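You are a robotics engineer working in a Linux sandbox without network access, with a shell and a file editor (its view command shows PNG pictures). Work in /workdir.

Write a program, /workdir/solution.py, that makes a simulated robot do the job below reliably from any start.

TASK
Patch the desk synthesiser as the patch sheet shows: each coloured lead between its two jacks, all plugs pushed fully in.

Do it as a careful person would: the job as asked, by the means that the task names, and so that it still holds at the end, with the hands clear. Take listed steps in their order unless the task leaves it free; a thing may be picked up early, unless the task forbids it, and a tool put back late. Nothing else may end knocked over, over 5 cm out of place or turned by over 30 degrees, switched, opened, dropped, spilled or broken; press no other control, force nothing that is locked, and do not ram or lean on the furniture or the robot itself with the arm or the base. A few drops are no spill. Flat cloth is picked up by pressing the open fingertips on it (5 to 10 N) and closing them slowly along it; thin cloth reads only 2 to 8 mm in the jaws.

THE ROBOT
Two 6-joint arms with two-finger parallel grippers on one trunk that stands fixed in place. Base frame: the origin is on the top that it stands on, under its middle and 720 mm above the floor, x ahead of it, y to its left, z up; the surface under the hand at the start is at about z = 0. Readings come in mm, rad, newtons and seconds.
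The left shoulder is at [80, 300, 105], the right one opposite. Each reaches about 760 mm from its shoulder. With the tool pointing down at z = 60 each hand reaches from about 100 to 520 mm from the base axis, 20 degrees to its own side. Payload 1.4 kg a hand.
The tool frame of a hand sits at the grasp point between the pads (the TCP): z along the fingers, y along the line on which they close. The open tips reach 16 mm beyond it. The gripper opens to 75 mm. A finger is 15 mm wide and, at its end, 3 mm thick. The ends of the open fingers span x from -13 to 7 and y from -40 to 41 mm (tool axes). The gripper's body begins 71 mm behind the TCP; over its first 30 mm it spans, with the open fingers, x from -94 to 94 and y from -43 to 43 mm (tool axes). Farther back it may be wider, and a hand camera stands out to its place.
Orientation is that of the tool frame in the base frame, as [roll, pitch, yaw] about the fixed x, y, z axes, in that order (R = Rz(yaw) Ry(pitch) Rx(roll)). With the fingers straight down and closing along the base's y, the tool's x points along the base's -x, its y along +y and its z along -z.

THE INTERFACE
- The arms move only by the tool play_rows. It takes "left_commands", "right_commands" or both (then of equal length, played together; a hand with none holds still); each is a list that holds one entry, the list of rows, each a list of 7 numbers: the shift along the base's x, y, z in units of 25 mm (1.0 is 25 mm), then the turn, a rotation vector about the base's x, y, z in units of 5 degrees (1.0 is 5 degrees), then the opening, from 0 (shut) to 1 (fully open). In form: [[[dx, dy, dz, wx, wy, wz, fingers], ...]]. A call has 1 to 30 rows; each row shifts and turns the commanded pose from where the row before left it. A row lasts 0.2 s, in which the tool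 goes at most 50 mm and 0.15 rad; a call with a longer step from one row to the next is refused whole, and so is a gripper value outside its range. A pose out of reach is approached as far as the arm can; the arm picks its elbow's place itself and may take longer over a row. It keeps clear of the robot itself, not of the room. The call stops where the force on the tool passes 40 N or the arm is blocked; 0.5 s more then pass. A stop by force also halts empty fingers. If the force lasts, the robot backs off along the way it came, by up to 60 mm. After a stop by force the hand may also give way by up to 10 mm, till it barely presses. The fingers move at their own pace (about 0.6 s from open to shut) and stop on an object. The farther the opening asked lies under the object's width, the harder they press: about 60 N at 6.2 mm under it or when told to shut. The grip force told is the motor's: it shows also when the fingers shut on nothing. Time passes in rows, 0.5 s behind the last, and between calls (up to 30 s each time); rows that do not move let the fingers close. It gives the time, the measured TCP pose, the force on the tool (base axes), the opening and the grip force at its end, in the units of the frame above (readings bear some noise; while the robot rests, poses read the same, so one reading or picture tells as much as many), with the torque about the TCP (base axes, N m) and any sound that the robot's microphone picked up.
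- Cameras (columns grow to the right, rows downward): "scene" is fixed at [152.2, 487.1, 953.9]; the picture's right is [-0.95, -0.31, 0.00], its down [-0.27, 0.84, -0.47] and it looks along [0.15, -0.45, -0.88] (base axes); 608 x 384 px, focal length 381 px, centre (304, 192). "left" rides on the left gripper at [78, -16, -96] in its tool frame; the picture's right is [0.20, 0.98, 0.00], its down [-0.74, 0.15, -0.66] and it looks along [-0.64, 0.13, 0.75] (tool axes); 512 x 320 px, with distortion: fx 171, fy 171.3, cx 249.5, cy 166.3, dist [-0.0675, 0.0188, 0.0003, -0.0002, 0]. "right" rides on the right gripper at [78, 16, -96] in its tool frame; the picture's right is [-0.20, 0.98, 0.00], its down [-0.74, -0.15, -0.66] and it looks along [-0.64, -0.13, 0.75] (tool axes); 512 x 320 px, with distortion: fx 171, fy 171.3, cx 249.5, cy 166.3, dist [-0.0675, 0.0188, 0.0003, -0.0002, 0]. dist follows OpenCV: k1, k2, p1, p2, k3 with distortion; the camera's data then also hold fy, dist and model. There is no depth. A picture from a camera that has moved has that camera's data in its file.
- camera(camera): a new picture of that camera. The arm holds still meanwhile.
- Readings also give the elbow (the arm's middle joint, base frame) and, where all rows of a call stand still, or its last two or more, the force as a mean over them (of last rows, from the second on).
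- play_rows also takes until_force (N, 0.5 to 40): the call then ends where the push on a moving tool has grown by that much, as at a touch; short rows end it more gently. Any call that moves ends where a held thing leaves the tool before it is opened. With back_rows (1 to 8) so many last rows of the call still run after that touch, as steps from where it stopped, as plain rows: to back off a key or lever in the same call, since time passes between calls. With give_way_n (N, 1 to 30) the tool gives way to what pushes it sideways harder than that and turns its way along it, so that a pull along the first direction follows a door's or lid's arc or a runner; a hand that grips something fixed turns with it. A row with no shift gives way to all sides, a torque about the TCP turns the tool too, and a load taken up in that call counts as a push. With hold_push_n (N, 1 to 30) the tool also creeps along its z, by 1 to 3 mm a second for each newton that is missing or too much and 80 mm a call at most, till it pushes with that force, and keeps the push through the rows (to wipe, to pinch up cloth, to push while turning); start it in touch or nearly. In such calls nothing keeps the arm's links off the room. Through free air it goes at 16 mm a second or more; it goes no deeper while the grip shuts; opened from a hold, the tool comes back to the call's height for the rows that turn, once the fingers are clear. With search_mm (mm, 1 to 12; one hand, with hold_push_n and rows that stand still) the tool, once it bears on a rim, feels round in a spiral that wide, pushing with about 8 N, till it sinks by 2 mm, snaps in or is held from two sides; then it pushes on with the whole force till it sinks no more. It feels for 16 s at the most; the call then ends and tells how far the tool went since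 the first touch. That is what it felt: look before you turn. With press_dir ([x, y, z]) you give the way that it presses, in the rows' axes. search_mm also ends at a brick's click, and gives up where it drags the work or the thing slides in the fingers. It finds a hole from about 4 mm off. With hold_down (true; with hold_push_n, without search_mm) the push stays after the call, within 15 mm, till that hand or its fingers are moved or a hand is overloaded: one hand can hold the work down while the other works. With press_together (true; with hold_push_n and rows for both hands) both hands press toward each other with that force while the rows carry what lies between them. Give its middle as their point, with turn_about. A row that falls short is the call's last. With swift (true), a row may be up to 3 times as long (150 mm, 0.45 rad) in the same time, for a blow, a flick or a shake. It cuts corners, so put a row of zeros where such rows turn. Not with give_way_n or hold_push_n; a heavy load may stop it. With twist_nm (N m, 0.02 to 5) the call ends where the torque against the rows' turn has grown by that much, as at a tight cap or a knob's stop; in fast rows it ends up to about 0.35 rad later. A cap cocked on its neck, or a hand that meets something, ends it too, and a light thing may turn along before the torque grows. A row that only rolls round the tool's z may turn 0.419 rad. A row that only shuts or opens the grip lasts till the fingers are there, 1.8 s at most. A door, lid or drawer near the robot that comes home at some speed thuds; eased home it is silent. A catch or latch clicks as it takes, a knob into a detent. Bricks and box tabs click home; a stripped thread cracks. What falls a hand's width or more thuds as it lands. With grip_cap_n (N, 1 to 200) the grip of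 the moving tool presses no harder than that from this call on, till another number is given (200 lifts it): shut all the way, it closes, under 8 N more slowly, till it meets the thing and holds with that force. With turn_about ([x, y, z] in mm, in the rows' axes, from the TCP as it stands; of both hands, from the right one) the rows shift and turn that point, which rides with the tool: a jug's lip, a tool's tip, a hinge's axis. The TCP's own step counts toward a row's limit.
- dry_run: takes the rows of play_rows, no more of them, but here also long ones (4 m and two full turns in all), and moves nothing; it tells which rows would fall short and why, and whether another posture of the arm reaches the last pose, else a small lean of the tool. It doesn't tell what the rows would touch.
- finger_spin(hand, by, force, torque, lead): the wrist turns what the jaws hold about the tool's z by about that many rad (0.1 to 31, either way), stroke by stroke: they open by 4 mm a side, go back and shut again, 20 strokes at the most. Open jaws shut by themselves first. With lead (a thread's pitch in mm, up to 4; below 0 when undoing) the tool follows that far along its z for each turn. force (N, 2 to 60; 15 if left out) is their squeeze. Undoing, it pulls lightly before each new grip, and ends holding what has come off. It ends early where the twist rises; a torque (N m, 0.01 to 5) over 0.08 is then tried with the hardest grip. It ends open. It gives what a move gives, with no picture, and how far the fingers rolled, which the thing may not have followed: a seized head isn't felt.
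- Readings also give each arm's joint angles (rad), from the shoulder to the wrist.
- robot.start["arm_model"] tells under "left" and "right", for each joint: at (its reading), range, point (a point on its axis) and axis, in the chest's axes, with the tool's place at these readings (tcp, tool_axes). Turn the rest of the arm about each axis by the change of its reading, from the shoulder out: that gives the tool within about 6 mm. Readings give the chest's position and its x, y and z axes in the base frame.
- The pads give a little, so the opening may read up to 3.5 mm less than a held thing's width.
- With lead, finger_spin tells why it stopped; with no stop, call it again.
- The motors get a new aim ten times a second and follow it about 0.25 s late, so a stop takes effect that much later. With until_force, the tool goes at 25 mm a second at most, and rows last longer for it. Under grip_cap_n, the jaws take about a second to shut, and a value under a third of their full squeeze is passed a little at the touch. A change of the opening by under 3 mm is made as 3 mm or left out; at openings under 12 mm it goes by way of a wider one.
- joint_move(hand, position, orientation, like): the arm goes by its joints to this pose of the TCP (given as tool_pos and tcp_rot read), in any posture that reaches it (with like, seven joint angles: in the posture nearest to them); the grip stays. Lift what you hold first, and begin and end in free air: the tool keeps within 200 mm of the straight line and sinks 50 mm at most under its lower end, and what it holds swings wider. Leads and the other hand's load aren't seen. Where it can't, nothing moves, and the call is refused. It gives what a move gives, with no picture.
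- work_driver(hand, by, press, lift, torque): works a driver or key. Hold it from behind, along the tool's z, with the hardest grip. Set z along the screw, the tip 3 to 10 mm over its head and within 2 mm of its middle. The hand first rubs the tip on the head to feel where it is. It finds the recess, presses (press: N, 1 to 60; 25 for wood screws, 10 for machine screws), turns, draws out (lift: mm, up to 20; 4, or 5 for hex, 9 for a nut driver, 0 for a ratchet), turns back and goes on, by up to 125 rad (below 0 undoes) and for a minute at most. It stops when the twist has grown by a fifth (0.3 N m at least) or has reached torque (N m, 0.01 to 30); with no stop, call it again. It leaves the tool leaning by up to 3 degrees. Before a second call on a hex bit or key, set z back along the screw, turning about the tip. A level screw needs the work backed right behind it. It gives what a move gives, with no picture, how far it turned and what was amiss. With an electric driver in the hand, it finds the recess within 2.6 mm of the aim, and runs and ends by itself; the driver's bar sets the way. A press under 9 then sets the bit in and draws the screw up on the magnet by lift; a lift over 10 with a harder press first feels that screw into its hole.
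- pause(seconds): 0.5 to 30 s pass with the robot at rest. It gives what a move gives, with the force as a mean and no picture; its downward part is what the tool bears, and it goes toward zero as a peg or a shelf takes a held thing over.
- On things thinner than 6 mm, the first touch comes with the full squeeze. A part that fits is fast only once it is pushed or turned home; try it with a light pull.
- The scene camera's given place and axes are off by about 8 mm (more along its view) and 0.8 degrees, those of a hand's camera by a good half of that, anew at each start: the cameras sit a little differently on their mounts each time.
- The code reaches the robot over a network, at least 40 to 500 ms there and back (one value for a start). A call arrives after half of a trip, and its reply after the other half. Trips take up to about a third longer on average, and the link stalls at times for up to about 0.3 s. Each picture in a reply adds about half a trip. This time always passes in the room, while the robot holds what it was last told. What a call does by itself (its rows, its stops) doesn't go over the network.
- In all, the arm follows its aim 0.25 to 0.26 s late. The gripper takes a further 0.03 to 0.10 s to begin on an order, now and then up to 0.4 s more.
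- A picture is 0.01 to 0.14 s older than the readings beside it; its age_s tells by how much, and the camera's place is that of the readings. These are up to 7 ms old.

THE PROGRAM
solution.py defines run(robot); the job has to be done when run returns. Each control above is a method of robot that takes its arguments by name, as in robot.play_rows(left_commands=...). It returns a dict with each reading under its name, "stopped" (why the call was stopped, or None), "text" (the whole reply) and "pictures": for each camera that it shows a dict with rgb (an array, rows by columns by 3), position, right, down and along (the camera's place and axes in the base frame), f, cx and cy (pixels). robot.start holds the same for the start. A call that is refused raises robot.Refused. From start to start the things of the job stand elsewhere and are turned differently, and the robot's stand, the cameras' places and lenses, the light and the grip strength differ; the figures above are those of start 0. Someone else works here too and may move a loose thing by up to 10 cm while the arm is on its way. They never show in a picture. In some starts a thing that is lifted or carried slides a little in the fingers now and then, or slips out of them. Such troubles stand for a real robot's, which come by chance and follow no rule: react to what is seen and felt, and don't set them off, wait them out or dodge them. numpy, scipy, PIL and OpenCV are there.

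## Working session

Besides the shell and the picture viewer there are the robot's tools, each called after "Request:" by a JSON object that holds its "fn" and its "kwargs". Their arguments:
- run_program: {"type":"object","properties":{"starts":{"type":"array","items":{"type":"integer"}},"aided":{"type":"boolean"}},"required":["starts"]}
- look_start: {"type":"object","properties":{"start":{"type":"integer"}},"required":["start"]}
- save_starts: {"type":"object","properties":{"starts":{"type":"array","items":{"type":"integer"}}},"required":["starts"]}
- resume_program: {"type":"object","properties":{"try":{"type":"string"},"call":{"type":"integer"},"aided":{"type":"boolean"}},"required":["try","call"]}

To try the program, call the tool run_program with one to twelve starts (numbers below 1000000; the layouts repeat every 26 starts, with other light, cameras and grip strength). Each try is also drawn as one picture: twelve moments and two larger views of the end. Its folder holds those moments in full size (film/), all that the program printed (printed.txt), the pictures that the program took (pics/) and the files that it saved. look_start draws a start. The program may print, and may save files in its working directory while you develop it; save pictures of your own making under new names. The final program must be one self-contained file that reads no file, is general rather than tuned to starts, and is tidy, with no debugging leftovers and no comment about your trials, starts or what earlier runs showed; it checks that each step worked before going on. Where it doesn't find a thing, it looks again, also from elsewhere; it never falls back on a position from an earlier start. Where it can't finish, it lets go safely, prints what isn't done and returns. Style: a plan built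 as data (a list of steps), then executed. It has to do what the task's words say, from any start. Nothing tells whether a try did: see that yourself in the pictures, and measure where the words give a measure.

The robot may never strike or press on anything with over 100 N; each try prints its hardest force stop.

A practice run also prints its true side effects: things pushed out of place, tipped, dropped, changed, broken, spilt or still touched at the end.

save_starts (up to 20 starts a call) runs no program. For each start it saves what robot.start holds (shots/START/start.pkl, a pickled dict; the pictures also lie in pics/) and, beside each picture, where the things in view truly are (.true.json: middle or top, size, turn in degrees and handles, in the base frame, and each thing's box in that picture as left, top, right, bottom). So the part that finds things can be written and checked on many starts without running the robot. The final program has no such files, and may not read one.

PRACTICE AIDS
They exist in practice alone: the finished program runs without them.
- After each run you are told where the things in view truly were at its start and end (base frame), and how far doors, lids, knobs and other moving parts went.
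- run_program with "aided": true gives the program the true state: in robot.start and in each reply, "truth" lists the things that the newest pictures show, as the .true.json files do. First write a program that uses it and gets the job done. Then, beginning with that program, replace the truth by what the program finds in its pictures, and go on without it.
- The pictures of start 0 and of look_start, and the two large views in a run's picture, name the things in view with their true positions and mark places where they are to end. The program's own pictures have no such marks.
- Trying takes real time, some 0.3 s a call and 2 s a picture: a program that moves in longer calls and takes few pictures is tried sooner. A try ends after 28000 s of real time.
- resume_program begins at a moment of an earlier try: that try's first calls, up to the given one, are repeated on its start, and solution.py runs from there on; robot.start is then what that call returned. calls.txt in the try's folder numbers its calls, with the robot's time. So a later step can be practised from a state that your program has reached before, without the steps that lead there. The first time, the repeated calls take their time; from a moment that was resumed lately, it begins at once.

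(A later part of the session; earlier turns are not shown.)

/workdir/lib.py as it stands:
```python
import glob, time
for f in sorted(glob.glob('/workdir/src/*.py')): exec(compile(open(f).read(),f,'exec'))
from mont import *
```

View /workdir/start0/pics/000_scene.png

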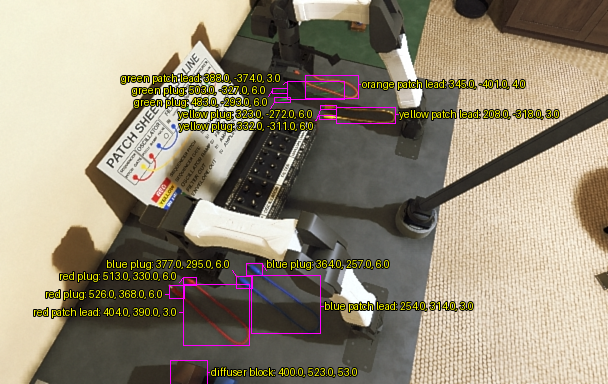

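```bash
cd /workdir && ls runs | tail -30; cat runs/020_start10/printed.txt; grep -n "take\|drag\|PRINT\|lay\|STEP\|hoist" runs/020_start10/dbg.txt | head -120
```

```text
017_start24
017_start5
017_start6
017_start7
017_start9
018_start1
018_start10
018_start11
018_start12
018_start14
018_start15
018_start16
018_start21
018_start22
018_start24
018_start7
018_start9
019_start7
020_start0
020_start10
020_start13
020_start16
020_start17
020_start19
020_start20
020_start22
020_start25
020_start4
020_start7
020_start8
blue lead into OSCILLATOR RAMP: the fingers closed to 22.1 mm, not on the blue plug
blue lead into OSCILLATOR RAMP: no blue plug was found
blue lead into OSCILLATOR RAMP: no blue plug was found
green lead into AMPLIFIER IN: the fingers closed to 22.1 mm, not on the green plug
green lead into AMPLIFIER IN: the fingers closed to 21.6 mm, not on the green plug
green lead into AMPLIFIER IN: the green plug didn't go into AMPLIFIER IN
green lead into FILTER OUT: the left arm fell short of [288.  74. 105.]
green lead into FILTER OUT: something is in the left fingers' way
green lead into FILTER OUT: the fingers closed to 1.7 mm, not on the green plug
green lead into AMPLIFIER IN: the left arm fell short of [199. 101.  24.]
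green lead into AMPLIFIER IN: the green cord doesn't lie as thought
green lead into AMPLIFIER IN: the left arm fell short of [187. 102.  25.]
green lead into FILTER OUT: the green plug didn't go into FILTER OUT
green lead into FILTER OUT: the green plug didn't go into FILTER OUT
green lead into FILTER OUT: the green plug didn't go into FILTER OUT
Not done: blue lead into OSCILLATOR RAMP; green lead into AMPLIFIER IN; green lead into FILTER OUT
calls 967 real 2529 s cpu 148
1:[0] STEP park the left arm
2:[2] STEP park the right arm
3:[4] STEP measure the left fingers
4:[9] STEP measure the left arm
10:[19] STEP measure the right fingers
11:[26] STEP measure the right arm
17:[36] STEP read the sheet
20:[36] STEP look over the desk
28:[56] STEP red lead into SEQUENCER PITCH
29:[56] take red [539.71 464.41] 20.68 left (False, 28, 0, 0) -0.34 0
42:[77] STEP red lead into OSCILLATOR PITCH
44:[79] take red [543.67 510.93] 30.7 left (False, 28, 0, 0) -0.44 2
57:[100] STEP orange lead into AMPLIFIER LEVEL
58:[100] take orange [ 459.58 -366.29] 1.88 right (False, 28, 0, 0) 0.34 11
73:[125] STEP orange lead into ENVELOPE OUT
76:[129] take orange [ 300.36 -288.28] -47.65 right (False, 28, 0, 0) 0.1 9
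89:[149] STEP blue lead into OSCILLATOR RAMP
90:[149] take blue [322.52 368.22] -18.78 left (False, 28, 0, 0) -0.26 3
95:[160] PRINT blue lead into OSCILLATOR RAMP: the fingers closed to 22.1 mm, not on the blue plug
96:[160] STEP blue lead into OSCILLATOR RAMP
110:[190] PRINT blue lead into OSCILLATOR RAMP: no blue plug was found
111:[190] STEP blue lead into OSCILLATOR RAMP
125:[220] PRINT blue lead into OSCILLATOR RAMP: no blue plug was found
126:[220] STEP blue lead into FILTER IN
140:[254] drag blue [236.01 396.72] -20.94 left (False, 2, 0, 0) [-112.08   42.88    0.  ] [207.89 407.25] -21.07
145:[266] take blue [245.79 416.06] -32.86 left (False, 28, 0, 0) -0.13 5
160:[288] STEP yellow lead into ENVELOPE GATE
161:[288] take yellow [ 491.32 -190.38] 28.43 right (False, 28, 0, 0) 3.08 8
182:[319] STEP yellow lead into SEQUENCER GATE
184:[321] take yellow [ 417.81 -218.03] -32.05 right (False, 28, 0, 0) 3.58 4
221:[381] STEP green lead into AMPLIFIER IN
222:[381] take green [ 369.19 -226.36] -31.37 right (False, 28, 0, 0) 2.71 10
224:[386] take green [ 338.25 -253.13] -30.8 right (False, 28, 0, 0) 4.13 10
239:[422] take green [ 339.17 -169.46] -15.34 right (False, 28, 0, 0) 4.61 10
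254:[459] take green [ 351.71 -159.62] -19.8 right (False, 28, 12, 0) 5.78 10
261:[476] drag green [ 259.78 -124.58] -18.8 right (False, 2, 0, 0) [-90.29 -79.05   0.  ] [ 263.65 -169.86] 19.73
267:[489] take green [ 276.47 -213.25] 1.77 right (False, 28, 0, 0) 4.37 10
271:[494] PRINT green lead into AMPLIFIER IN: the fingers closed to 22.1 mm, not on the green plug
272:[494] STEP green lead into AMPLIFIER IN
277:[504] take green [ 274.55 -222.61] 1.93 right (False, 28, 12, 0) 6.8 10
281:[509] PRINT green lead into AMPLIFIER IN: the fingers closed to 21.6 mm, not on the green plug
282:[509] STEP green lead into AMPLIFIER IN
287:[521] drag green [ 198.29 -223.29] 2.11 right (False, 2, 0, 0) [-63.78 101.65   0.  ] [ 193.9  -175.28] -42.09
304:[558] take green [ 221.18 -136.  ] -14.44 right (False, 28, 0, 0) 5.61 10
319:[601] take green [ 223.86 -140.07] 58.78 right (False, 28, 12, 0) 9.16 10
334:[642] take green [ 225.12 -139.66] 56.9 right (False, 28, -12, 0) 13.31 10
349:[683] take green [ 224.69 -139.77] 56.62 right (False, 21, 0, 0) 17.58 10
364:[724] take green [ 224.98 -140.65] 61.73 right (False, 28, 0, 0) 22.09 10
379:[765] take green [ 224.46 -142.11] -117.9 left (False, 28, 12, 0) 24.58 10
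394:[805] drag green [ 152.96 -117.56] -16.5 right (False, 2, 0, 0) [ 34.07 115.06   0.  ] [195.02 -72.07] -83.45
398:[813] PRINT green lead into AMPLIFIER IN: the green plug didn't go into AMPLIFIER IN
399:[813] STEP green lead into FILTER OUT
401:[816] take green [247.97 -49.81] -26.77 right (False, 28, 0, 0) 5.03 7
405:[823] take green [247.45 -49.96] -26.72 left (False, 28, 0, 0) 6.68 7
410:[838] lay [248.48   8.16] -11.64
412:[847] take green [247.9    8.01] -9.99 left (False, 28, 0, 0) 6.3 7
417:[860] PRINT green lead into FILTER OUT: the left arm fell short of [288.  74. 105.]
418:[860] STEP green lead into FILTER OUT
423:[874] take green [273.35  25.83] -1.37 left (False, 28, 0, 0) 4.91 7
426:[880] PRINT green lead into FILTER OUT: something is in the left fingers' way
427:[880] STEP green lead into FILTER OUT
428:[882] take green [273.35  25.83] -1.37 left (False, 28, -12, 0) 6.91 7
433:[890] PRINT green lead into FILTER OUT: the fingers closed to 1.7 mm, not on the green plug
434:[890] STEP check all plugs
442:[904] STEP green lead into AMPLIFIER IN
450:[924] drag green [232.64  26.46] -5.98 left (False, 2, 0, 0) [-34.6   77.64   0.  ] [219.51  70.3 ] -57.57
454:[934] PRINT green lead into AMPLIFIER IN: the left arm fell short of [199. 101.  24.]
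455:[934] STEP green lead into AMPLIFIER IN
457:[945] drag green [186.91  14.49] 3.73 right (True, 2, 0, 0) [-66.63  99.8    0.  ] [196.33  66.78] -31.99
458:[948] PRINT green lead into AMPLIFIER IN: the green cord doesn't lie as thought
459:[948] STEP green lead into AMPLIFIER IN
460:[953] drag green [215.79  21.6 ] 19.73 left (False, 2, 0, 0) [-28.69  80.01   0.  ] [232.61  62.39] -40.75
464:[962] PRINT green lead into AMPLIFIER IN: the left arm fell short of [187. 102.  25.]
465:[962] STEP green lead into FILTER OUT
466:[964] PRINT green lead into FILTER OUT: the green plug didn't go into FILTER OUT
467:[964] STEP green lead into FILTER OUT
468:[964] PRINT green lead into FILTER OUT: the green plug didn't go into FILTER OUT
469:[964] STEP green lead into FILTER OUT
470:[964] PRINT green lead into FILTER OUT: the green plug didn't go into FILTER OUT
471:[964] STEP clear the left hand
472:[966] STEP clear the right hand
473:[966] PRINT Not done: blue lead into OSCILLATOR RAMP; green lead into AMPLIFIER IN; green lead into FILTER OUT
```

```bash
cd /workdir && cat runs/020_start7/printed.txt; grep -n "take\|drag\|PRINT\|lay\|STEP\|hoist" runs/020_start7/dbg.txt | head -120; cat exp/dragt.py exp/stuck.py exp/multi.py exp/tr.py exp/stats.py
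```

```text
red lead into SEQUENCER PITCH: the right arm was stopped: stopped in row 16 (right hand): the force on the tool passed its limit at 40 N (the readings are from after the stop); the commanded pose is now the measured one
blue lead into FILTER IN: no hand can take the blue plug
blue lead into FILTER IN: no hand can take the blue plug
blue lead into FILTER IN: no hand can take the blue plug
blue lead into FILTER IN: the left arm was stopped: stopped in row 16 (left hand): the force on the tool passed its limit at 40 N (the readings are from after the stop); the commanded pose is now the measured one
blue lead into FILTER IN: something is in the left fingers' way
blue lead into FILTER IN: something is in the left fingers' way
blue lead into FILTER IN: something is in the left fingers' way
blue lead into FILTER IN: something is in the left fingers' way
blue lead into FILTER IN: something is in the left fingers' way
Not done: blue lead into FILTER IN
calls 779 real 2329 s cpu 177
1:[0] STEP park the left arm
2:[2] STEP park the right arm
3:[4] STEP measure the left fingers
4:[9] STEP measure the left arm
10:[19] STEP measure the right fingers
11:[26] STEP measure the right arm
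17:[36] STEP read the sheet
21:[36] STEP look over the desk
25:[45] STEP yellow lead into ENVELOPE GATE
26:[45] take yellow [ 429.07 -150.12] 22.31 right (False, 28, 0, 0) -0.0 8
46:[74] STEP yellow lead into SEQUENCER GATE
48:[76] take yellow [ 356.9 -178.5] -29.62 right (False, 28, 12, 0) 1.14 1
61:[96] STEP red lead into SEQUENCER PITCH
62:[96] take red [321.04 442.67] -1.67 left (False, 28, 0, 0) 2.64 4
94:[153] PRINT red lead into SEQUENCER PITCH: the right arm was stopped: stopped in row 16 (right hand): the force on the tool passed its limit at 40 N (the readings are from after the stop); the commanded pose is now the measured one
95:[153] STEP red lead into SEQUENCER PITCH
97:[157] STEP red lead into OSCILLATOR PITCH
100:[167] drag red [203.95 362.06] 17.44 left (False, 2, 0, 35) [-18.48 -82.97   0.  ] [200.62 316.12] 67.74
105:[178] take red [213.05 319.65] 40.01 left (False, 28, 12, 0) 0.22 2
119:[199] STEP blue lead into OSCILLATOR RAMP
120:[199] take blue [419.27 422.53] 19.85 left (False, 28, 0, 0) 0.18 3
142:[228] STEP blue lead into FILTER IN
145:[240] PRINT blue lead into FILTER IN: no hand can take the blue plug
146:[240] STEP blue lead into FILTER IN
147:[248] PRINT blue lead into FILTER IN: no hand can take the blue plug
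148:[248] STEP blue lead into FILTER IN
149:[256] PRINT blue lead into FILTER IN: no hand can take the blue plug
150:[256] STEP green lead into AMPLIFIER IN
151:[256] take green [ 449.13 -253.12] 25.2 right (False, 28, 0, 0) -0.25 10
164:[279] STEP green lead into FILTER OUT
166:[281] take green [ 358.93 -254.92] -30.97 right (False, 28, 0, 0) -0.19 7
179:[302] STEP orange lead into AMPLIFIER LEVEL
180:[302] take orange [ 489.87 -344.54] 16.41 right (False, 28, 0, 0) 0.55 11
194:[324] STEP orange lead into ENVELOPE OUT
197:[328] take orange [ 339.81 -300.05] -35.51 right (False, 28, 0, 0) -0.29 9
210:[349] STEP check all plugs
220:[363] STEP blue lead into FILTER IN
232:[400] take blue [257.32 617.65] 168.97 left (True, 28, 0, 0) 13.75 None
245:[437] take blue [257.28 617.44] 168.62 left (True, 21, 0, 0) 17.45 None
258:[474] take blue [257.81 618.16] 168.39 left (True, 28, 12, 0) 20.52 None
271:[501] take blue [271.61 698.58] 88.09 left (False, 28, 0, 0) 5.53 5
272:[504] PRINT blue lead into FILTER IN: the left arm was stopped: stopped in row 16 (left hand): the force on the tool passed its limit at 40 N (the readings are from after the stop); the commanded pose is now the measured one
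273:[504] STEP blue lead into FILTER IN
285:[532] drag blue [264.37 659.48] 81.89 left (False, 2, 0, 0) [ -16.92 -118.8     0.  ] [253.09 580.28] 81.89
287:[535] PRINT blue lead into FILTER IN: something is in the left fingers' way
288:[535] STEP blue lead into FILTER IN
300:[565] drag blue [271.1  633.72] 89.14 left (False, 2, 0, 0) [  -1.8  -119.99    0.  ] [270.35 583.73] 89.14
302:[568] PRINT blue lead into FILTER IN: something is in the left fingers' way
303:[568] STEP check all plugs
313:[581] STEP blue lead into FILTER IN
325:[612] drag blue [269.26 632.14] 88.04 left (False, 2, 0, 0) [  -4.11 -119.93    0.  ] [267.55 582.17] 88.04
327:[615] PRINT blue lead into FILTER IN: something is in the left fingers' way
328:[615] STEP blue lead into FILTER IN
340:[645] drag blue [267.   665.51] 82.76 left (False, 2, 0, 0) [ -15.13 -119.04    0.  ] [256.91 586.15] 82.76
342:[648] PRINT blue lead into FILTER IN: something is in the left fingers' way
343:[648] STEP blue lead into FILTER IN
355:[684] take blue [265.92 641.78] -86.0 left (True, 28, 0, 0) 13.42 None
368:[721] take blue [264.64 642.69] -93.12 left (True, 21, 0, 0) 14.33 None
381:[760] drag blue [272.51 676.91] 88.49 left (False, 2, 0, 0) [  -3.17 -119.96    0.  ] [270.4  596.93] 88.49
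383:[763] PRINT blue lead into FILTER IN: something is in the left fingers' way
384:[763] STEP check all plugs
394:[776] STEP clear the left hand
395:[776] STEP clear the right hand
396:[778] PRINT Not done: blue lead into FILTER IN
import sys,time,re; sys.path.insert(0,'/workdir')
from lib import *
def dbg(*a): print(*a)
class R: pass
for a in sys.argv[1:]:
    run,i,c,jack,seated=a.split(':'); L=log(run); n,k,r=L[int(i)]; nt=dict(r['notes'])['plugs']
    rb=R(); rb.start=L[0][2]; job=Job(rb)
    p=[float(x) for x in [l for l in open(f'/workdir/runs/{run}/dbg.txt') if ' cal ' in l][-1].rsplit('[',1)[1].strip(']\n').split()]
    job.panel=pose(about_z(p[5]),p[:3]); job.patch={'red':[0,2],'yellow':[1,8],'blue':[3,5],'green':[7,10],'orange':[9,11]}
    job.seated={j:next(c for c in job.patch if j in job.patch[c]) for j in map(int,seated.split(','))}
    pp=PlugPicture(View(r['pictures'][k['camera']]))
    plug=next(Plug(*p) for p in nt['found'] if p[0][0]==c)
    t=time.time(); ch=job.choose([plug],int(jack)); t1=time.time()
    d=job.plan_drag(plug,int(jack),pp,nt['camera'],ch.cost)
    f=lambda pl:'(%d,%d,%d)'%(*pl[:2,3],heading_of(pl[:3,0]))
    print(a,f(plug.place),'pick %.1f'%ch.cost,ch.grasp and (ch.grasp.arm.side,ch.grasp[1:]),'%.1fs %.1fs'%(t1-t,time.time()-t1),'drag %.1f'%d.cost,d.stretch and (f(d.stretch.place),d.grasp.arm.side,d.grasp[1:],np.round(d.shift),f(d.end)))
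import sys,time,re; sys.path.insert(0,'/workdir')
from lib import *
def dbg(*a): print(*a)
class R: pass
run,i,c,jack,seated=sys.argv[1].split(':'); L=log(run); n,k,r=L[int(i)]; nt=dict(r['notes'])['plugs']
rb=R(); rb.start=L[0][2]; job=Job(rb)
p=[float(x) for x in [l for l in open(f'/workdir/runs/{run}/dbg.txt') if ' cal ' in l][-1].rsplit('[',1)[1].strip(']\n').split()]
job.panel=pose(about_z(p[5]),p[:3]); job.patch={'red':[0,2],'yellow':[1,8],'blue':[3,5],'green':[7,10],'orange':[9,11]}
job.seated={j:next(c for c in job.patch if j in job.patch[c]) for j in map(int,seated.split(','))}
pp=PlugPicture(View(r['pictures'][k['camera']]))
plug=next(Plug(*p) for p in nt['found'] if p[0][0]==c)
print(p,carry(inverse(job.panel),plug.place[:3,3]))
f=lambda pl:'(%d,%d,%d)'%(*pl[:2,3],heading_of(pl[:3,0]))
for s in [plug]+pp.cord_of(plug,nt['camera']):
    print(f(s.place),round(s.score,2),round(s.clutter,2))
    for arm in job.arms:
        res=[]
        for flipped,lean,askew,roll in product((False,True),GRIP_AHEAD,(0,25,-25,50,-50),(0,20,-20)):
            g=Grasp(arm,flipped,lean,roll,askew)
            poses=[moved(grasp_pose(s.place,g),(0,0,up)) for up in (0,HOVER)]
            gap=min(job.clearance(t,GRIP_OPENING) for t in poses)
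            if gap>0 and arm.reaches(*poses): res.append((round(gap,1),)+tuple(g[1:]))
        print('   ',arm.side,len(res),sorted(res,reverse=True)[:5])
import sys; sys.path.insert(0,'/workdir')
from lib import *
# multi.py zoom crop run:i,i run:i
f=float(sys.argv[1]); crop={'all':None,'mid':(136,60,376,260),'tip':(196,90,316,210),'wide':(76,60,436,320)}[sys.argv[2]]
ims=[]
for a in sys.argv[3:]:
    run,idx=a.split(':'); L=log(run)
    for i in map(int,idx.split(',')):
        while L[i][0]!='camera': i-=1
        n,k,r=L[i]
        im=np.ascontiguousarray(up(r['pictures'][k['camera']],f,crop)); im=(255*(im/255.)**0.7).astype(np.uint8)
        cv2.putText(im,'%s:%d'%(run.split('start')[-1],i),(4,14),0,0.5,(255,255,0),1); ims.append(im)
save('tmp/a.png',mont(ims,max(1,min(len(ims),1540//ims[0].shape[1]))))
import sys; sys.path.insert(0,'/workdir')
from lib import *
L=log(sys.argv[1]); cols=sys.argv[2].split(',')
for i in range(int(sys.argv[3]),int(sys.argv[4])+1):
    n,k,r=L[i]
    side=k.get('camera') or list(k)[0].split('_')[0]
    print(i,n[:3],r.get(side+'_wrist_force'),r.get('heard') or '',*[(t['name'][0],*t['centre'],t['yaw'],t.get('tilt')) for t in r.get('truth') or [] if ('plug' in t['name'] or 'synth' in t['name']) and t['name'].split()[0] in cols])
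import sys,re,glob; sys.path.insert(0,'/workdir')
from lib import *
for d in sorted(glob.glob(f'/workdir/runs/{sys.argv[1]}*')):
    run=d.split('/')[-1]; L=log(run); out=[]; syn=None
    lim=int(sys.argv[2]) if len(sys.argv)>2 else 10**6
    def synth(i):
        s=[t for t in L[i][2].get('truth') or [] if 'synth' in t['name']]
        return np.array([*s[0]['centre'][:2],s[0]['yaw']*3.5]) if s else None
    for line in open(d+'/dbg.txt'):
        m=re.match(r'\[(\d+)\] (\w+)(.*)',line)
        if not m: continue
        i,w,rest=int(m[1]),m[2],m[3]
        if i>lim: break
        nums=[float(x) for x in re.findall(r'-?\d+\.?\d*',rest)]
        if w=='take': out.append('\n  %d %s%s%s:'%(i,rest.split()[0][0],rest.split()[-1],'L' if 'left' in rest else 'R'))
        if w=='hold': out.append('h(%.1f,%.1f,%.2f)'%tuple(nums[:3]))
        if w=='press' and nums[1]>0:
            a,b=synth(i-1),synth(i); mv=0 if a is None or b is None else np.linalg.norm(a-b)
            out.append('%s%.0fN'%('SNAP' if 'snap' in rest else 'p',-nums[5])+('(slid%.0f)'%mv if mv>1.5 else ''))
        if w=='stuck': out.append('[%.1f,%.1f,%.1f]'%tuple(nums[:3]))
        if w=='lay': out.append('LAY(%d)'%nums[2])
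        if w=='hoist': out.append('HOIST')
        if w=='gripped': out.append('GRIP')
        if w=='seating' and not(-2<nums[1]<2.5 and nums[3]>.78): out.append('s%d(%.1f,%.2f)'%(nums[0],nums[1],nums[3]))
        if w=='PRINT' and 'calls' not in rest: out.append('!'+rest.split(': ',1)[-1][:46].strip()+'!')
    text=' '.join(out).split('\n')
    plain=[t for t in text if re.fullmatch(r'\s*\d+ \w+: h\([^)]*\) (p\d+N \[[^\]]*\] )?SNAP\d+N\s*',t)]
    print(run,'plain',len(plain),'of which first poke',sum('[' not in t for t in plain)); print('\n'.join(t[:330] for t in text if t not in plain and t.strip()))
```

```bash
cd /workdir && python3 exp/stats.py 020; sed -n 221,330p runs/020_start10/dbg.txt | cut -c1-200
```

```text
020_start0 plain 0 of which first poke 0
  45 b3L: h(-0.2,-0.1,0.73) SNAP11N p10N 
  69 b5L: h(-0.2,0.1,0.80) SNAP10N p10N 
  89 y8R: h(-0.3,-0.4,0.87) SNAP6N p10N 
  114 y1R: h(0.0,-0.3,0.87) SNAP9N p9N 
  135 g10R: h(0.3,-0.3,0.87) SNAP8N p10N 
  159 g7R: h(0.3,0.2,0.81) p14N [-4.0,1.0,-3.0] p12N [0.9,0.9,-1.5] SNAP9N p11N 
  195 r0L: h(-0.1,0.2,0.84) SNAP7N p11N 
  220 r2L: h(-0.2,0.2,0.84) SNAP6N p11N 
  240 o11R: h(-0.1,-0.3,0.90) p6N(slid5) [12.4,0.3,0.4] p9N(slid4) s11(3.0,0.96) GRIP SNAP10N p11N 
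  280 o9R: h(-0.3,-0.0,0.86) SNAP10N p11N !The synthesiser is patched.!
020_start10 plain 0 of which first poke 0
  56 r0L: h(-1.3,0.1,0.80) SNAP9N p9N 
  79 r2L: h(-1.8,0.3,0.84) SNAP10N p10N 
  100 o11R: h(0.5,-0.1,0.89) SNAP9N p11N 
  129 o9R: h(-0.5,-0.3,0.88) SNAP7N p10N 
  149 b3L: !the fingers closed to 22.1 mm, not on the blue! !no blue plug was found! !no blue plug was found! 
  266 b5L: h(-1.8,0.3,0.77) SNAP12N p13N 
  288 y8R: h(0.2,-0.1,0.85) p11N [-3.3,1.5,-1.5] SNAP8N p10N 
  321 y4R: h(0.1,-0.2,0.89) p11N [-1.1,0.7,-3.2] SNAP8N p10N GRIP h(-0.6,0.0,0.80) SNAP10N p9N 
  381 g10R: 
  386 g10R: 
  422 g10R: 
  459 g10R: 
  489 g10R: !the fingers closed to 22.1 mm, not on the gree! 
  504 g10R: !the fingers closed to 21.6 mm, not on the gree! 
  558 g10R: 
  601 g10R: 
  642 g10R: 
  683 g10R: 
  724 g10R: 
  765 g10L: !the green plug didn't go into AMPLIFIER IN! 
  816 g7R: 
  823 g7L: h(-6.7,0.7,0.75) LAY(-11) 
  847 g7L: !the left arm fell short of [288.  74. 105.]! 
  874 g7L: !something is in the left fingers' way! 
  882 g7L: !the fingers closed to 1.7 mm, not on the green! !the left arm fell short of [199. 101.  24.]! !the green cord doesn't lie as thought! !the left arm fell short of [187. 102.  25.]! !the green plug didn't go into FILTER OUT! !the green plug didn't go into FILTER OUT! !the green plug didn't go into FILTER OUT! !blue lea
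020_start13 plain 0 of which first poke 0
  49 b3L: h(-0.1,0.3,0.89) SNAP8N p10N 
  71 b5L: h(-1.2,0.6,0.88) SNAP8N p9N 
  93 y8R: h(-0.8,-0.3,0.88) SNAP9N p9N !the right arm was stopped: right hand out of r! !no hand can take the yellow plug! !no hand can take the yellow plug! 
  146 g10R: h(0.3,-0.2,0.85) SNAP6N p9N 
  168 g7R: h(-0.3,-0.2,0.85) SNAP9N p9N 
  188 r0L: h(-0.5,0.4,0.86) SNAP6N p11N 
  213 r2L: h(0.3,0.3,0.88) SNAP8N p12N 
  233 o11R: h(-0.7,-0.2,0.87) SNAP7N p11N 
  258 o9R: h(-0.4,-0.2,0.87) SNAP7N p10N 
  294 y1L: h(-0.5,0.5,0.84) SNAP7N p9N !The synthesiser is patched.!
020_start16 plain 0 of which first poke 0
  44 b3L: h(-0.3,0.4,0.87) SNAP10N p8N 
  67 b5L: h(-0.3,0.4,0.82) SNAP10N p11N 
  87 r0L: h(0.5,-0.3,0.79) p9N(slid18) [-4.0,0.2,0.2] p7N [-1.0,-9.6,12.2] p9N [-0.4,-11.4,11.8] p8N [-0.6,-8.3,12.5] p7N [-0.4,-10.5,8.3] LAY(-49) 
  144 r0L: h(-0.5,0.2,0.84) SNAP8N p8N 
  166 r2L: h(-0.0,0.1,0.83) SNAP10N p12N 
  186 g10R: h(0.2,-0.2,0.85) SNAP9N p7N 
  211 g7R: h(0.7,0.4,0.79) p17N [-4.4,1.3,-3.4] SNAP6N p8N 
  241 o11R: h(-0.3,-0.3,0.88) SNAP2N(slid4) p12N 
  263 o9R: h(-0.6,-0.3,0.87) p11N [11.6,0.2,0.1] p12N p7N(slid5) s9(3.2,0.96) GRIP SNAP8N p8N 
  298 y8R: h(0.1,-0.5,0.85) SNAP7N p10N 
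  320 y1R: h(-0.5,-0.3,0.86) SNAP9N p10N !The synthesiser is patched.!
020_start17 plain 0 of which first poke 0
  45 b3L: h(-0.7,0.5,0.90) SNAP10N p10N 
  67 b5L: h(0.2,0.1,0.90) SNAP9N p7N 
  87 g10R: h(0.1,0.1,0.86) SNAP7N p8N 
  112 g7R: h(-0.0,-0.2,0.87) SNAP8N p10N 
  133 o11R: h(-0.6,-0.1,0.89) SNAP6N p10N 
  155 o9R: h(0.1,0.3,0.84) p12N [-2.2,1.4,-3.7] SNAP5N p8N 
  184 y8R: 
  186 y8R: h(-0.4,-0.2,0.90) SNAP8N p10N 
  209 y1R: h(0.2,-0.2,0.90) SNAP8N p9N 
  230 r0L: h(-0.0,0.3,0.92) SNAP7N(slid5) p10N GRIP p7N 
  267 r2L: h(0.1,0.1,0.92) SNAP8N p9N !The synthesiser is patched.!
020_start19 plain 0 of which first poke 0
  45 b3L: h(-0.4,-0.0,0.69) SNAP9N p11N 
  67 b5L: h(-0.3,-0.2,0.86) p13N [-6.0,-0.9,-1.5] p13N [-0.6,-1.9,0.8] SNAP9N p10N 
  101 y8R: h(-0.5,-0.3,0.90) SNAP9N p10N 
  126 y1R: h(1.2,-0.0,0.88) SNAP6N p8N 
  146 r0L: h(0.2,0.3,0.84) SNAP6N p9N 
  172 r2L: h(-0.1,0.5,0.85) SNAP8N p8N 
  192 g10R: h(0.6,-0.0,0.88) p7N [10.5,0.3,-0.8] SNAP6N p11N 
  219 g7R: h(0.4,-0.1,0.88) SNAP8N p11N 
  239 o11R: 
  241 o11R: h(0.5,-0.1,0.90) SNAP6N p9N 
  272 o9R: h(-0.5,-0.2,0.90) SNAP8N p10N !The synthesiser is patched.!
020_start20 plain 0 of which first poke 0
  43 r0L: h(-0.7,0.3,0.85) p13N [-1.6,-0.5,-0.0] SNAP7N p8N 
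  74 r2L: h(-0.6,0.4,0.89) SNAP8N p9N 
  94 y8R: h(-0.3,-0.2,0.88) SNAP10N p11N s8(2.6,0.96) GRIP p7N 
  131 y1R: h(0.7,-0.1,0.86) p9N [9.5,-0.1,-0.7] p10N SNAP9N p11N 
  156 o11R: h(-0.7,-0.2,0.90) SNAP4N(slid5) p10N 
  178 o9R: h(0.2,-0.2,0.88) SNAP7N p10N 
  198 b3L: 
  203 b3L: 
  245 b3L: !the left arm fell short of [260. 568.  71.]! 
  288 b3L: 
  309 b3L: 
  350 b3L: 
  393 b3L: !the left arm was stopped: left hand out of rea! 
  426 b3L: h(-2.3,0.7,0.88) SNAP13N p13N 
  450 b5L: h(-0.1,0.6,0.88) SNAP9N p10N 
  470 g10R: h(0.1,-0.0,0.88) SNAP7N(slid4) p11N 
  495 g7R: h(-0.5,-0.2,0.87) SNAP10N p9N !The synthesiser is patched.!
020_start22 plain 0 of which first poke 0
  44 b3L: h(-0.7,0.5,0.89) SNAP10N p11N 
  66 b5L: h(-0.3,0.1,0.89) p12N [10.2,-0.1,0.7] p11N p11N GRIP SNAP7N p10N 
  101 y8R: h(0.5,-0.1,0.87) SNAP8N p8N 
  129 y1R: h(-0.2,-0.2,0.88) SNAP8N p10N 
  149 g10R: h(0.5,-0.1,0.84) SNAP8N p8N 
  171 g7R: h(-0.5,-0.2,0.87) SNAP7N p9N 
  191 r0L: 
  196 r0L: 
  204 r0L: !the left arm was stopped: stopped in row 6 (le! 
  209 r0L: h(-0.0,-0.0,0.84) SNAP7N(slid4) p9N 
  231 r2L: h(-0.1,0.7,0.85) SNAP9N p10N 
  252 o11R: h(-0.2,-0.2,0.86) SNAP6N p10N 
  277 o9R: h(-0.0,-0.0,0.88) SNAP8N p10N !The synthesiser is patched.!
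020_start25 plain 0 of which first poke 0
  44 y8R: h(-0.4,-0.2,0.80) SNAP8N p9N 
  69 y1R: h(-1.5,0.2,0.81) SNAP9N p10N 
  91 b3L: h(-1.5,0.3,0.81) SNAP9N p10N 
  116 b5L: h(-1.9,0.2,0.76) SNAP10N p10N 
  136 r0L: h(-2.3,0.4,0.81) SNAP8N(slid5) p11N 
  159 r2L: h(-2.2,0.5,0.84) SNAP10N p8N 
  180 g10R: h(-0.5,-0.1,0.79) SNAP11N(slid4) p10N 
  207 g7R: h(-1.6,-0.4,0.81) SNAP11N p12N 
  227 o11R: 
  229 o11R: !the orange cord doesn't lie as thought! 
  318 o11R: h(-0.8,-0.3,0.78) SNAP8N(slid2) p12N 
  342 o9R: h(1.7,-0.6,0.81) SNAP6N p9N !The synthesiser is patched.!
020_start4 plain 0 of which first poke 0
  45 y8R: h(0.8,0.0,0.86) SNAP8N p11N 
  71 y1R: h(1.1,-0.2,0.83) p6N [10.8,0.2,-1.9] p9N p11N s1(6.3,0.96) GRIP SNAP5N p9N 
  110 r0L: h(-0.1,0.3,0.83) SNAP8N p11N 
  132 r2L: h(0.1,0.1,0.83) SNAP9N p8N 
  152 o11R: h(-0.2,-0.2,0.87) SNAP7N p12N 
  177 o9R: h(-0.2,0.2,0.84) p13N(slid2) [-3.1,0.9,-1.4] SNAP7N p9N 
  206 g10R: h(0.8,-0.0,0.86) SNAP7N p10N 
  228 g7R: h(0.9,-0.1,0.86) SNAP7N p10N 
  248 b3L: h(0.7,0.1,0.85) SNAP7N p8N 
  273 b5L: h(-1.4,0.4,0.82) SNAP12N p12N !The synthesiser is patched.!
020_start7 plain 0 of which first poke 0
  45 y8R: h(-0.9,0.0,0.86) p13N [-5.1,0.8,-0.5] SNAP7N p12N 
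  76 y1R: h(-0.2,-0.1,0.81) SNAP8N p9N 
  96 r4L: h(0.5,0.3,0.89) p12N [-1.4,0.2,-1.7] SNAP8N p10N GRIP h(-0.7,-0.2,0.81) !the right arm was stopped: stopped in row 16 (! 
  178 r2L: h(0.3,0.2,0.84) SNAP7N p9N 
  199 b3L: h(0.7,-0.5,0.83) p14N [-4.3,-0.9,-4.8] SNAP5N p9N !no hand can take the blue plug! !no hand can take the blue plug! !no hand can take the blue plug! 
  256 g10R: h(0.1,-0.3,0.85) SNAP9N(slid2) p13N 
  281 g7R: h(-0.5,-0.1,0.87) SNAP8N p10N 
  302 o11R: h(0.9,-0.2,0.88) SNAP6N(slid4) p10N 
  328 o9R: h(0.2,-0.1,0.88) SNAP10N p10N 
  400 bNoneL: 
  437 bNoneL: 
  474 bNoneL: 
  501 b5L: !the left arm was stopped: stopped in row 16 (l! !something is in the left fingers' way! !something is in the left fingers' way! !something is in the left fingers' way! !something is in the left fingers' way! 
  684 bNoneL: 
  721 bNoneL: !something is in the left fingers' way! !blue lead into FILTER IN!
020_start8 plain 0 of which first poke 0
  45 y8R: h(0.3,-0.0,0.88) SNAP9N p10N 
  69 y1R: h(0.0,-0.2,0.89) SNAP8N p10N 
  89 b3L: h(-1.2,0.4,0.81) p14N [-4.7,-0.6,-4.1] SNAP6N p11N 
  123 b5L: h(-0.9,0.6,0.85) SNAP9N p10N 
  143 g10R: h(0.1,-0.1,0.87) SNAP8N(slid4) p10N 
  168 g7R: !the right arm fell short of [312. -41. 105.]! !the right arm fell short of [ 167. -192.   26.! 
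  197 g7R: !the right arm was stopped: stopped in row 8 (r! 
  201 o11R: h(-0.1,-0.2,0.89) p2N(slid11) [9.9,0.2,0.6] s11(5.9,0.96) GRIP p3N(slid5) p4N(slid13) s11(6.1,0.96) GRIP p6N(slid5) p3N(slid10) s11(6.1,0.96) GRIP h(-0.2,-0.3,0.81) p4N(slid11) [9.3,0.2,0.3] s11(5.5,0.96) GRIP p7N(slid5) p4N(slid13) s11(6.2,0.96) GRIP p6N(slid6) p4N(slid13) s11(5.8,0.97) GRIP h(-0.8,0.0,0.79) p3N(sli
  343 o9R: h(-1.1,-0.3,0.84) SNAP11N p10N 
  363 r0L: h(-0.2,0.5,0.89) SNAP6N(slid2) p12N 
  388 r2L: h(-1.7,0.3,0.83) p11N [5.6,-0.1,0.1] SNAP9N p10N s10(1.1,0.78) s10(1.2,0.78) s10(0.6,0.78) 
  434 gNoneR: 
  459 gNoneR: 
  482 gNoneR: !the right arm fell short of [ 260. -326.  105.! 
  496 g7R: h(-1.0,0.2,0.76) p12N [-3.5,1.8,-2.7] SNAP7N p10N s10(1.0,0.77) s10(0.9,0.77) !The synthesiser is patched.!
[381] STEP green lead into AMPLIFIER IN
[381] take green [ 369.19 -226.36] -31.37 right (False, 28, 0, 0) 2.71 10
[386] right sees
[386] take green [ 338.25 -253.13] -30.8 right (False, 28, 0, 0) 4.13 10
[389] right sees
[392] right sees g0.73/0.28(339,-169,-15)
[394] right sees
[396] right sees
[398] right sees
[400] right sees g0.75/0.42(353,-159,-19)
[404] left sees
[406] left sees
[410] right sees
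[414] left sees
[416] left sees
[418] left sees
[420] left sees g0.68/0.59(664,228,79)
[422] left sees
[422] take green [ 339.17 -169.46] -15.34 right (False, 28, 0, 0) 4.61 10
[426] right sees
[429] right sees g0.73/0.30(339,-168,-15)
[431] right sees
[433] right sees
[435] right sees g0.73/0.41(351,-159,-19)
[437] right sees
[441] left sees
[443] left sees
[447] right sees
[451] left sees
[453] left sees
[455] left sees
[457] left sees g0.69/0.61(662,229,80)
[459] left sees
[459] take green [ 351.71 -159.62] -19.8 right (False, 28, 12, 0) 5.78 10
[463] right sees
[466] right sees g0.73/0.31(340,-169,-15)
[468] right sees
[470] right sees
[472] right sees g0.73/0.41(351,-159,-19)
[474] right sees g0.74/0.42(353,-158,-18)
[476] drag green [ 259.78 -124.58] -18.8 right (False, 2, 0, 0) [-90.29 -79.05   0.  ] [ 263.65 -169.86] 19.73
[480] touch -1.2 [2.6 0.1 8.4]
[480] down [ 0.42  1.02 -1.2 ] -1.2
[481] cord held 1.7
[487] right sees g0.73/0.44(276,-211,4)
[489] right sees g0.76/0.46(276,-213,1)
[489] take green [ 276.47 -213.25] 1.77 right (False, 28, 0, 0) 4.37 10
[491] right sees g0.77/0.47(276,-212,2)
[493] touch -0.93 [-5.9  0.  11.1]
[493] down [-1.34  1.9  -0.81] -0.93
[494] PRINT green lead into AMPLIFIER IN: the fingers closed to 22.1 mm, not on the green plug
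[494] STEP green lead into AMPLIFIER IN
[498] right sees g0.70/0.46(274,-220,2)
[500] right sees
[502] right sees g0.72/0.47(275,-220,2)
[504] right sees g0.71/0.46(274,-222,1)
[504] take green [ 274.55 -222.61] 1.93 right (False, 28, 12, 0) 6.8 10
[506] right sees g0.77/0.48(274,-220,0)
[508] touch -0.81 [-4.  -2.8  9.3]
[508] down [ 2.85  3.33 -0.72] -0.81
[509] PRINT green lead into AMPLIFIER IN: the fingers closed to 21.6 mm, not on the green plug
[509] STEP green lead into AMPLIFIER IN
[513] right sees g0.67/0.41(278,-219,2)
[515] right sees g0.71/0.39(277,-219,2)
[517] right sees g0.68/0.39(279,-218,3)
[519] right sees g0.68/0.40(278,-222,2)
[521] drag green [ 198.29 -223.29] 2.11 right (False, 2, 0, 0) [-63.78 101.65   0.  ] [ 193.9  -175.28] -42.09
[525] touch 0.46 [-0.8 -2.5  9.1]
[525] down [-0.09  0.22  0.5 ] 0.46
[526] cord held 1.7
[532] right sees
[534] right sees g0.76/0.44(221,-136,-14)
[536] right sees g0.68/0.45(223,-139,54)
[538] right sees
[540] right sees g0.66/0.35(221,-139,16)
[542] right sees
[546] left sees
[548] left sees
[550] left sees
[552] left sees
[554] left sees
[556] left sees
[558] left sees
[558] take green [ 221.18 -136.  ] -14.44 right (False, 28, 0, 0) 5.61 10
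[562] right sees
[565] right sees
[567] right sees
[569] right sees g0.69/0.46(223,-140,58)
[571] right sees
[573] right sees g0.65/0.36(221,-139,16)
[575] right sees
[579] left sees
[581] left sees
[583] left sees
[585] left sees
[587] left sees
[589] left sees g0.66/0.63(662,230,79)
[591] left sees
[601] take green [ 223.86 -140.07] 58.78 right (False, 28, 12, 0) 9.16 10
[603] right sees
[606] right sees
[608] right sees
[610] right sees g0.68/0.46(225,-139,56)
[612] right sees
[614] right sees
[616] right sees
[620] left sees
[622] left sees
[624] left sees
[626] left sees
```

```bash
cd /workdir && cat exp/layouts.py; ls runs/020_start10 runs/020_start10/film; python3 exp/layouts.py; cat mont.py
```

```text
import sys; sys.path.insert(0,'/workdir')
from lib import *
import json,glob
def things(s):
    T={}
    for f in glob.glob(f'/workdir/shots/{s}/pics/*.true.json'):
        for t in json.load(open(f))['things']: T[(t['name'],tuple(t.get('centre',t.get('top',[0]))))]=t
    return list(T.values())
if __name__=='__main__':
  ims=[]
  col={'red':(255,0,0),'yellow':(200,200,0),'blue':(0,0,255),'green':(0,160,0),'orange':(255,128,0)}
  names=set()
  for s in range(26):
    im=np.full((230,380,3),255,np.uint8)
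    P=lambda x,y:(int(190-y*.3),int(225-x*.3))
    for t in things(s):
        names.add(t['name'])
        c=t['centre'];n=t['name']
        if 'plug' in n:
            a=np.radians(t['yaw']+90);d=np.array([np.cos(a),np.sin(a)])*25
            cv2.line(im,P(*(c[:2]-d)),P(*(c[:2]+d*.5)),col[n.split()[0]],3)
        elif 'lead' in n: cv2.polylines(im,[np.array([P(*p[:2]) for p in t['corners']])],True,col[n.split()[0]],1)
        elif 'size' in t:
            a=np.radians(t['yaw']);u=np.array([np.cos(a),np.sin(a)])*t['size'][0]/2;v=np.array([-np.sin(a),np.cos(a)])*t['size'][1]/2
            cv2.polylines(im,[np.array([P(*(c[:2]+i*u+j*v)) for i,j in((1,1),(1,-1),(-1,-1),(-1,1))])],True,(0,0,0),1)
        if s in(1,2) and 'sheet' in n: print(t)
    cv2.circle(im,P(80,300),10,(0,0,0));cv2.circle(im,P(80,-300),10,(0,0,0));cv2.putText(im,str(s),(5,220),0,.6,(0,0,0))
    ims.append(im)
  save('tmp/a.png',mont(ims,4)); print(names)
runs/020_start10:
calls.txt
dbg.txt
film
film.png
log.pkl
pics
printed.txt
solution.py

runs/020_start10/film:
00_0s.png
01_64s.png
02_120s.png
03_174s.png
04_273s.png
05_428s.png
06_659s.png
07_859s.png
08_1060s.png
09_1244s.png
10_1534s.png
11_1808s.png
{'diffuser block', 'red patch lead', 'yellow plug', 'blue patch lead', 'orange plug', 'red plug', 'blue plug', 'new capsule', 'orange patch lead', 'green patch lead', 'desk synthesiser', 'yellow patch lead', 'green plug'}
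import sys,pickle,cv2,numpy as np
def mont(ims,cols):
    h=max(i.shape[0] for i in ims);w=max(i.shape[1] for i in ims)
    rows=(len(ims)+cols-1)//cols
    o=np.zeros((rows*h,cols*w,3),np.uint8)
    for k,i in enumerate(ims):
        if i.ndim==2: i=np.dstack([i]*3)
        o[k//cols*h:k//cols*h+i.shape[0],k%cols*w:k%cols*w+i.shape[1]]=i
    return o
def save(p,im): cv2.imwrite(p,im[...,::-1] if im.ndim==3 else im)
def start(s): return pickle.load(open(f'/workdir/shots/{s}/start.pkl','rb'))
def log(run): 
    import glob
    return pickle.load(open(glob.glob(f'/workdir/runs/{run}/log.pkl')[0] if '_start' in run else glob.glob(f'/workdir/runs/{run}*/log.pkl')[0],'rb'))
def pics(L): return [(i,k['camera'],r['pictures'][k['camera']]) for i,(n,k,r) in enumerate(L) if n=='camera']
def up(p,f=1,crop=None):
    im=p['rgb'][::-1,::-1]
    if crop: im=im[crop[1]:crop[3],crop[0]:crop[2]]
    return cv2.resize(im,None,fx=f,fy=f,interpolation=cv2.INTER_CUBIC)
```

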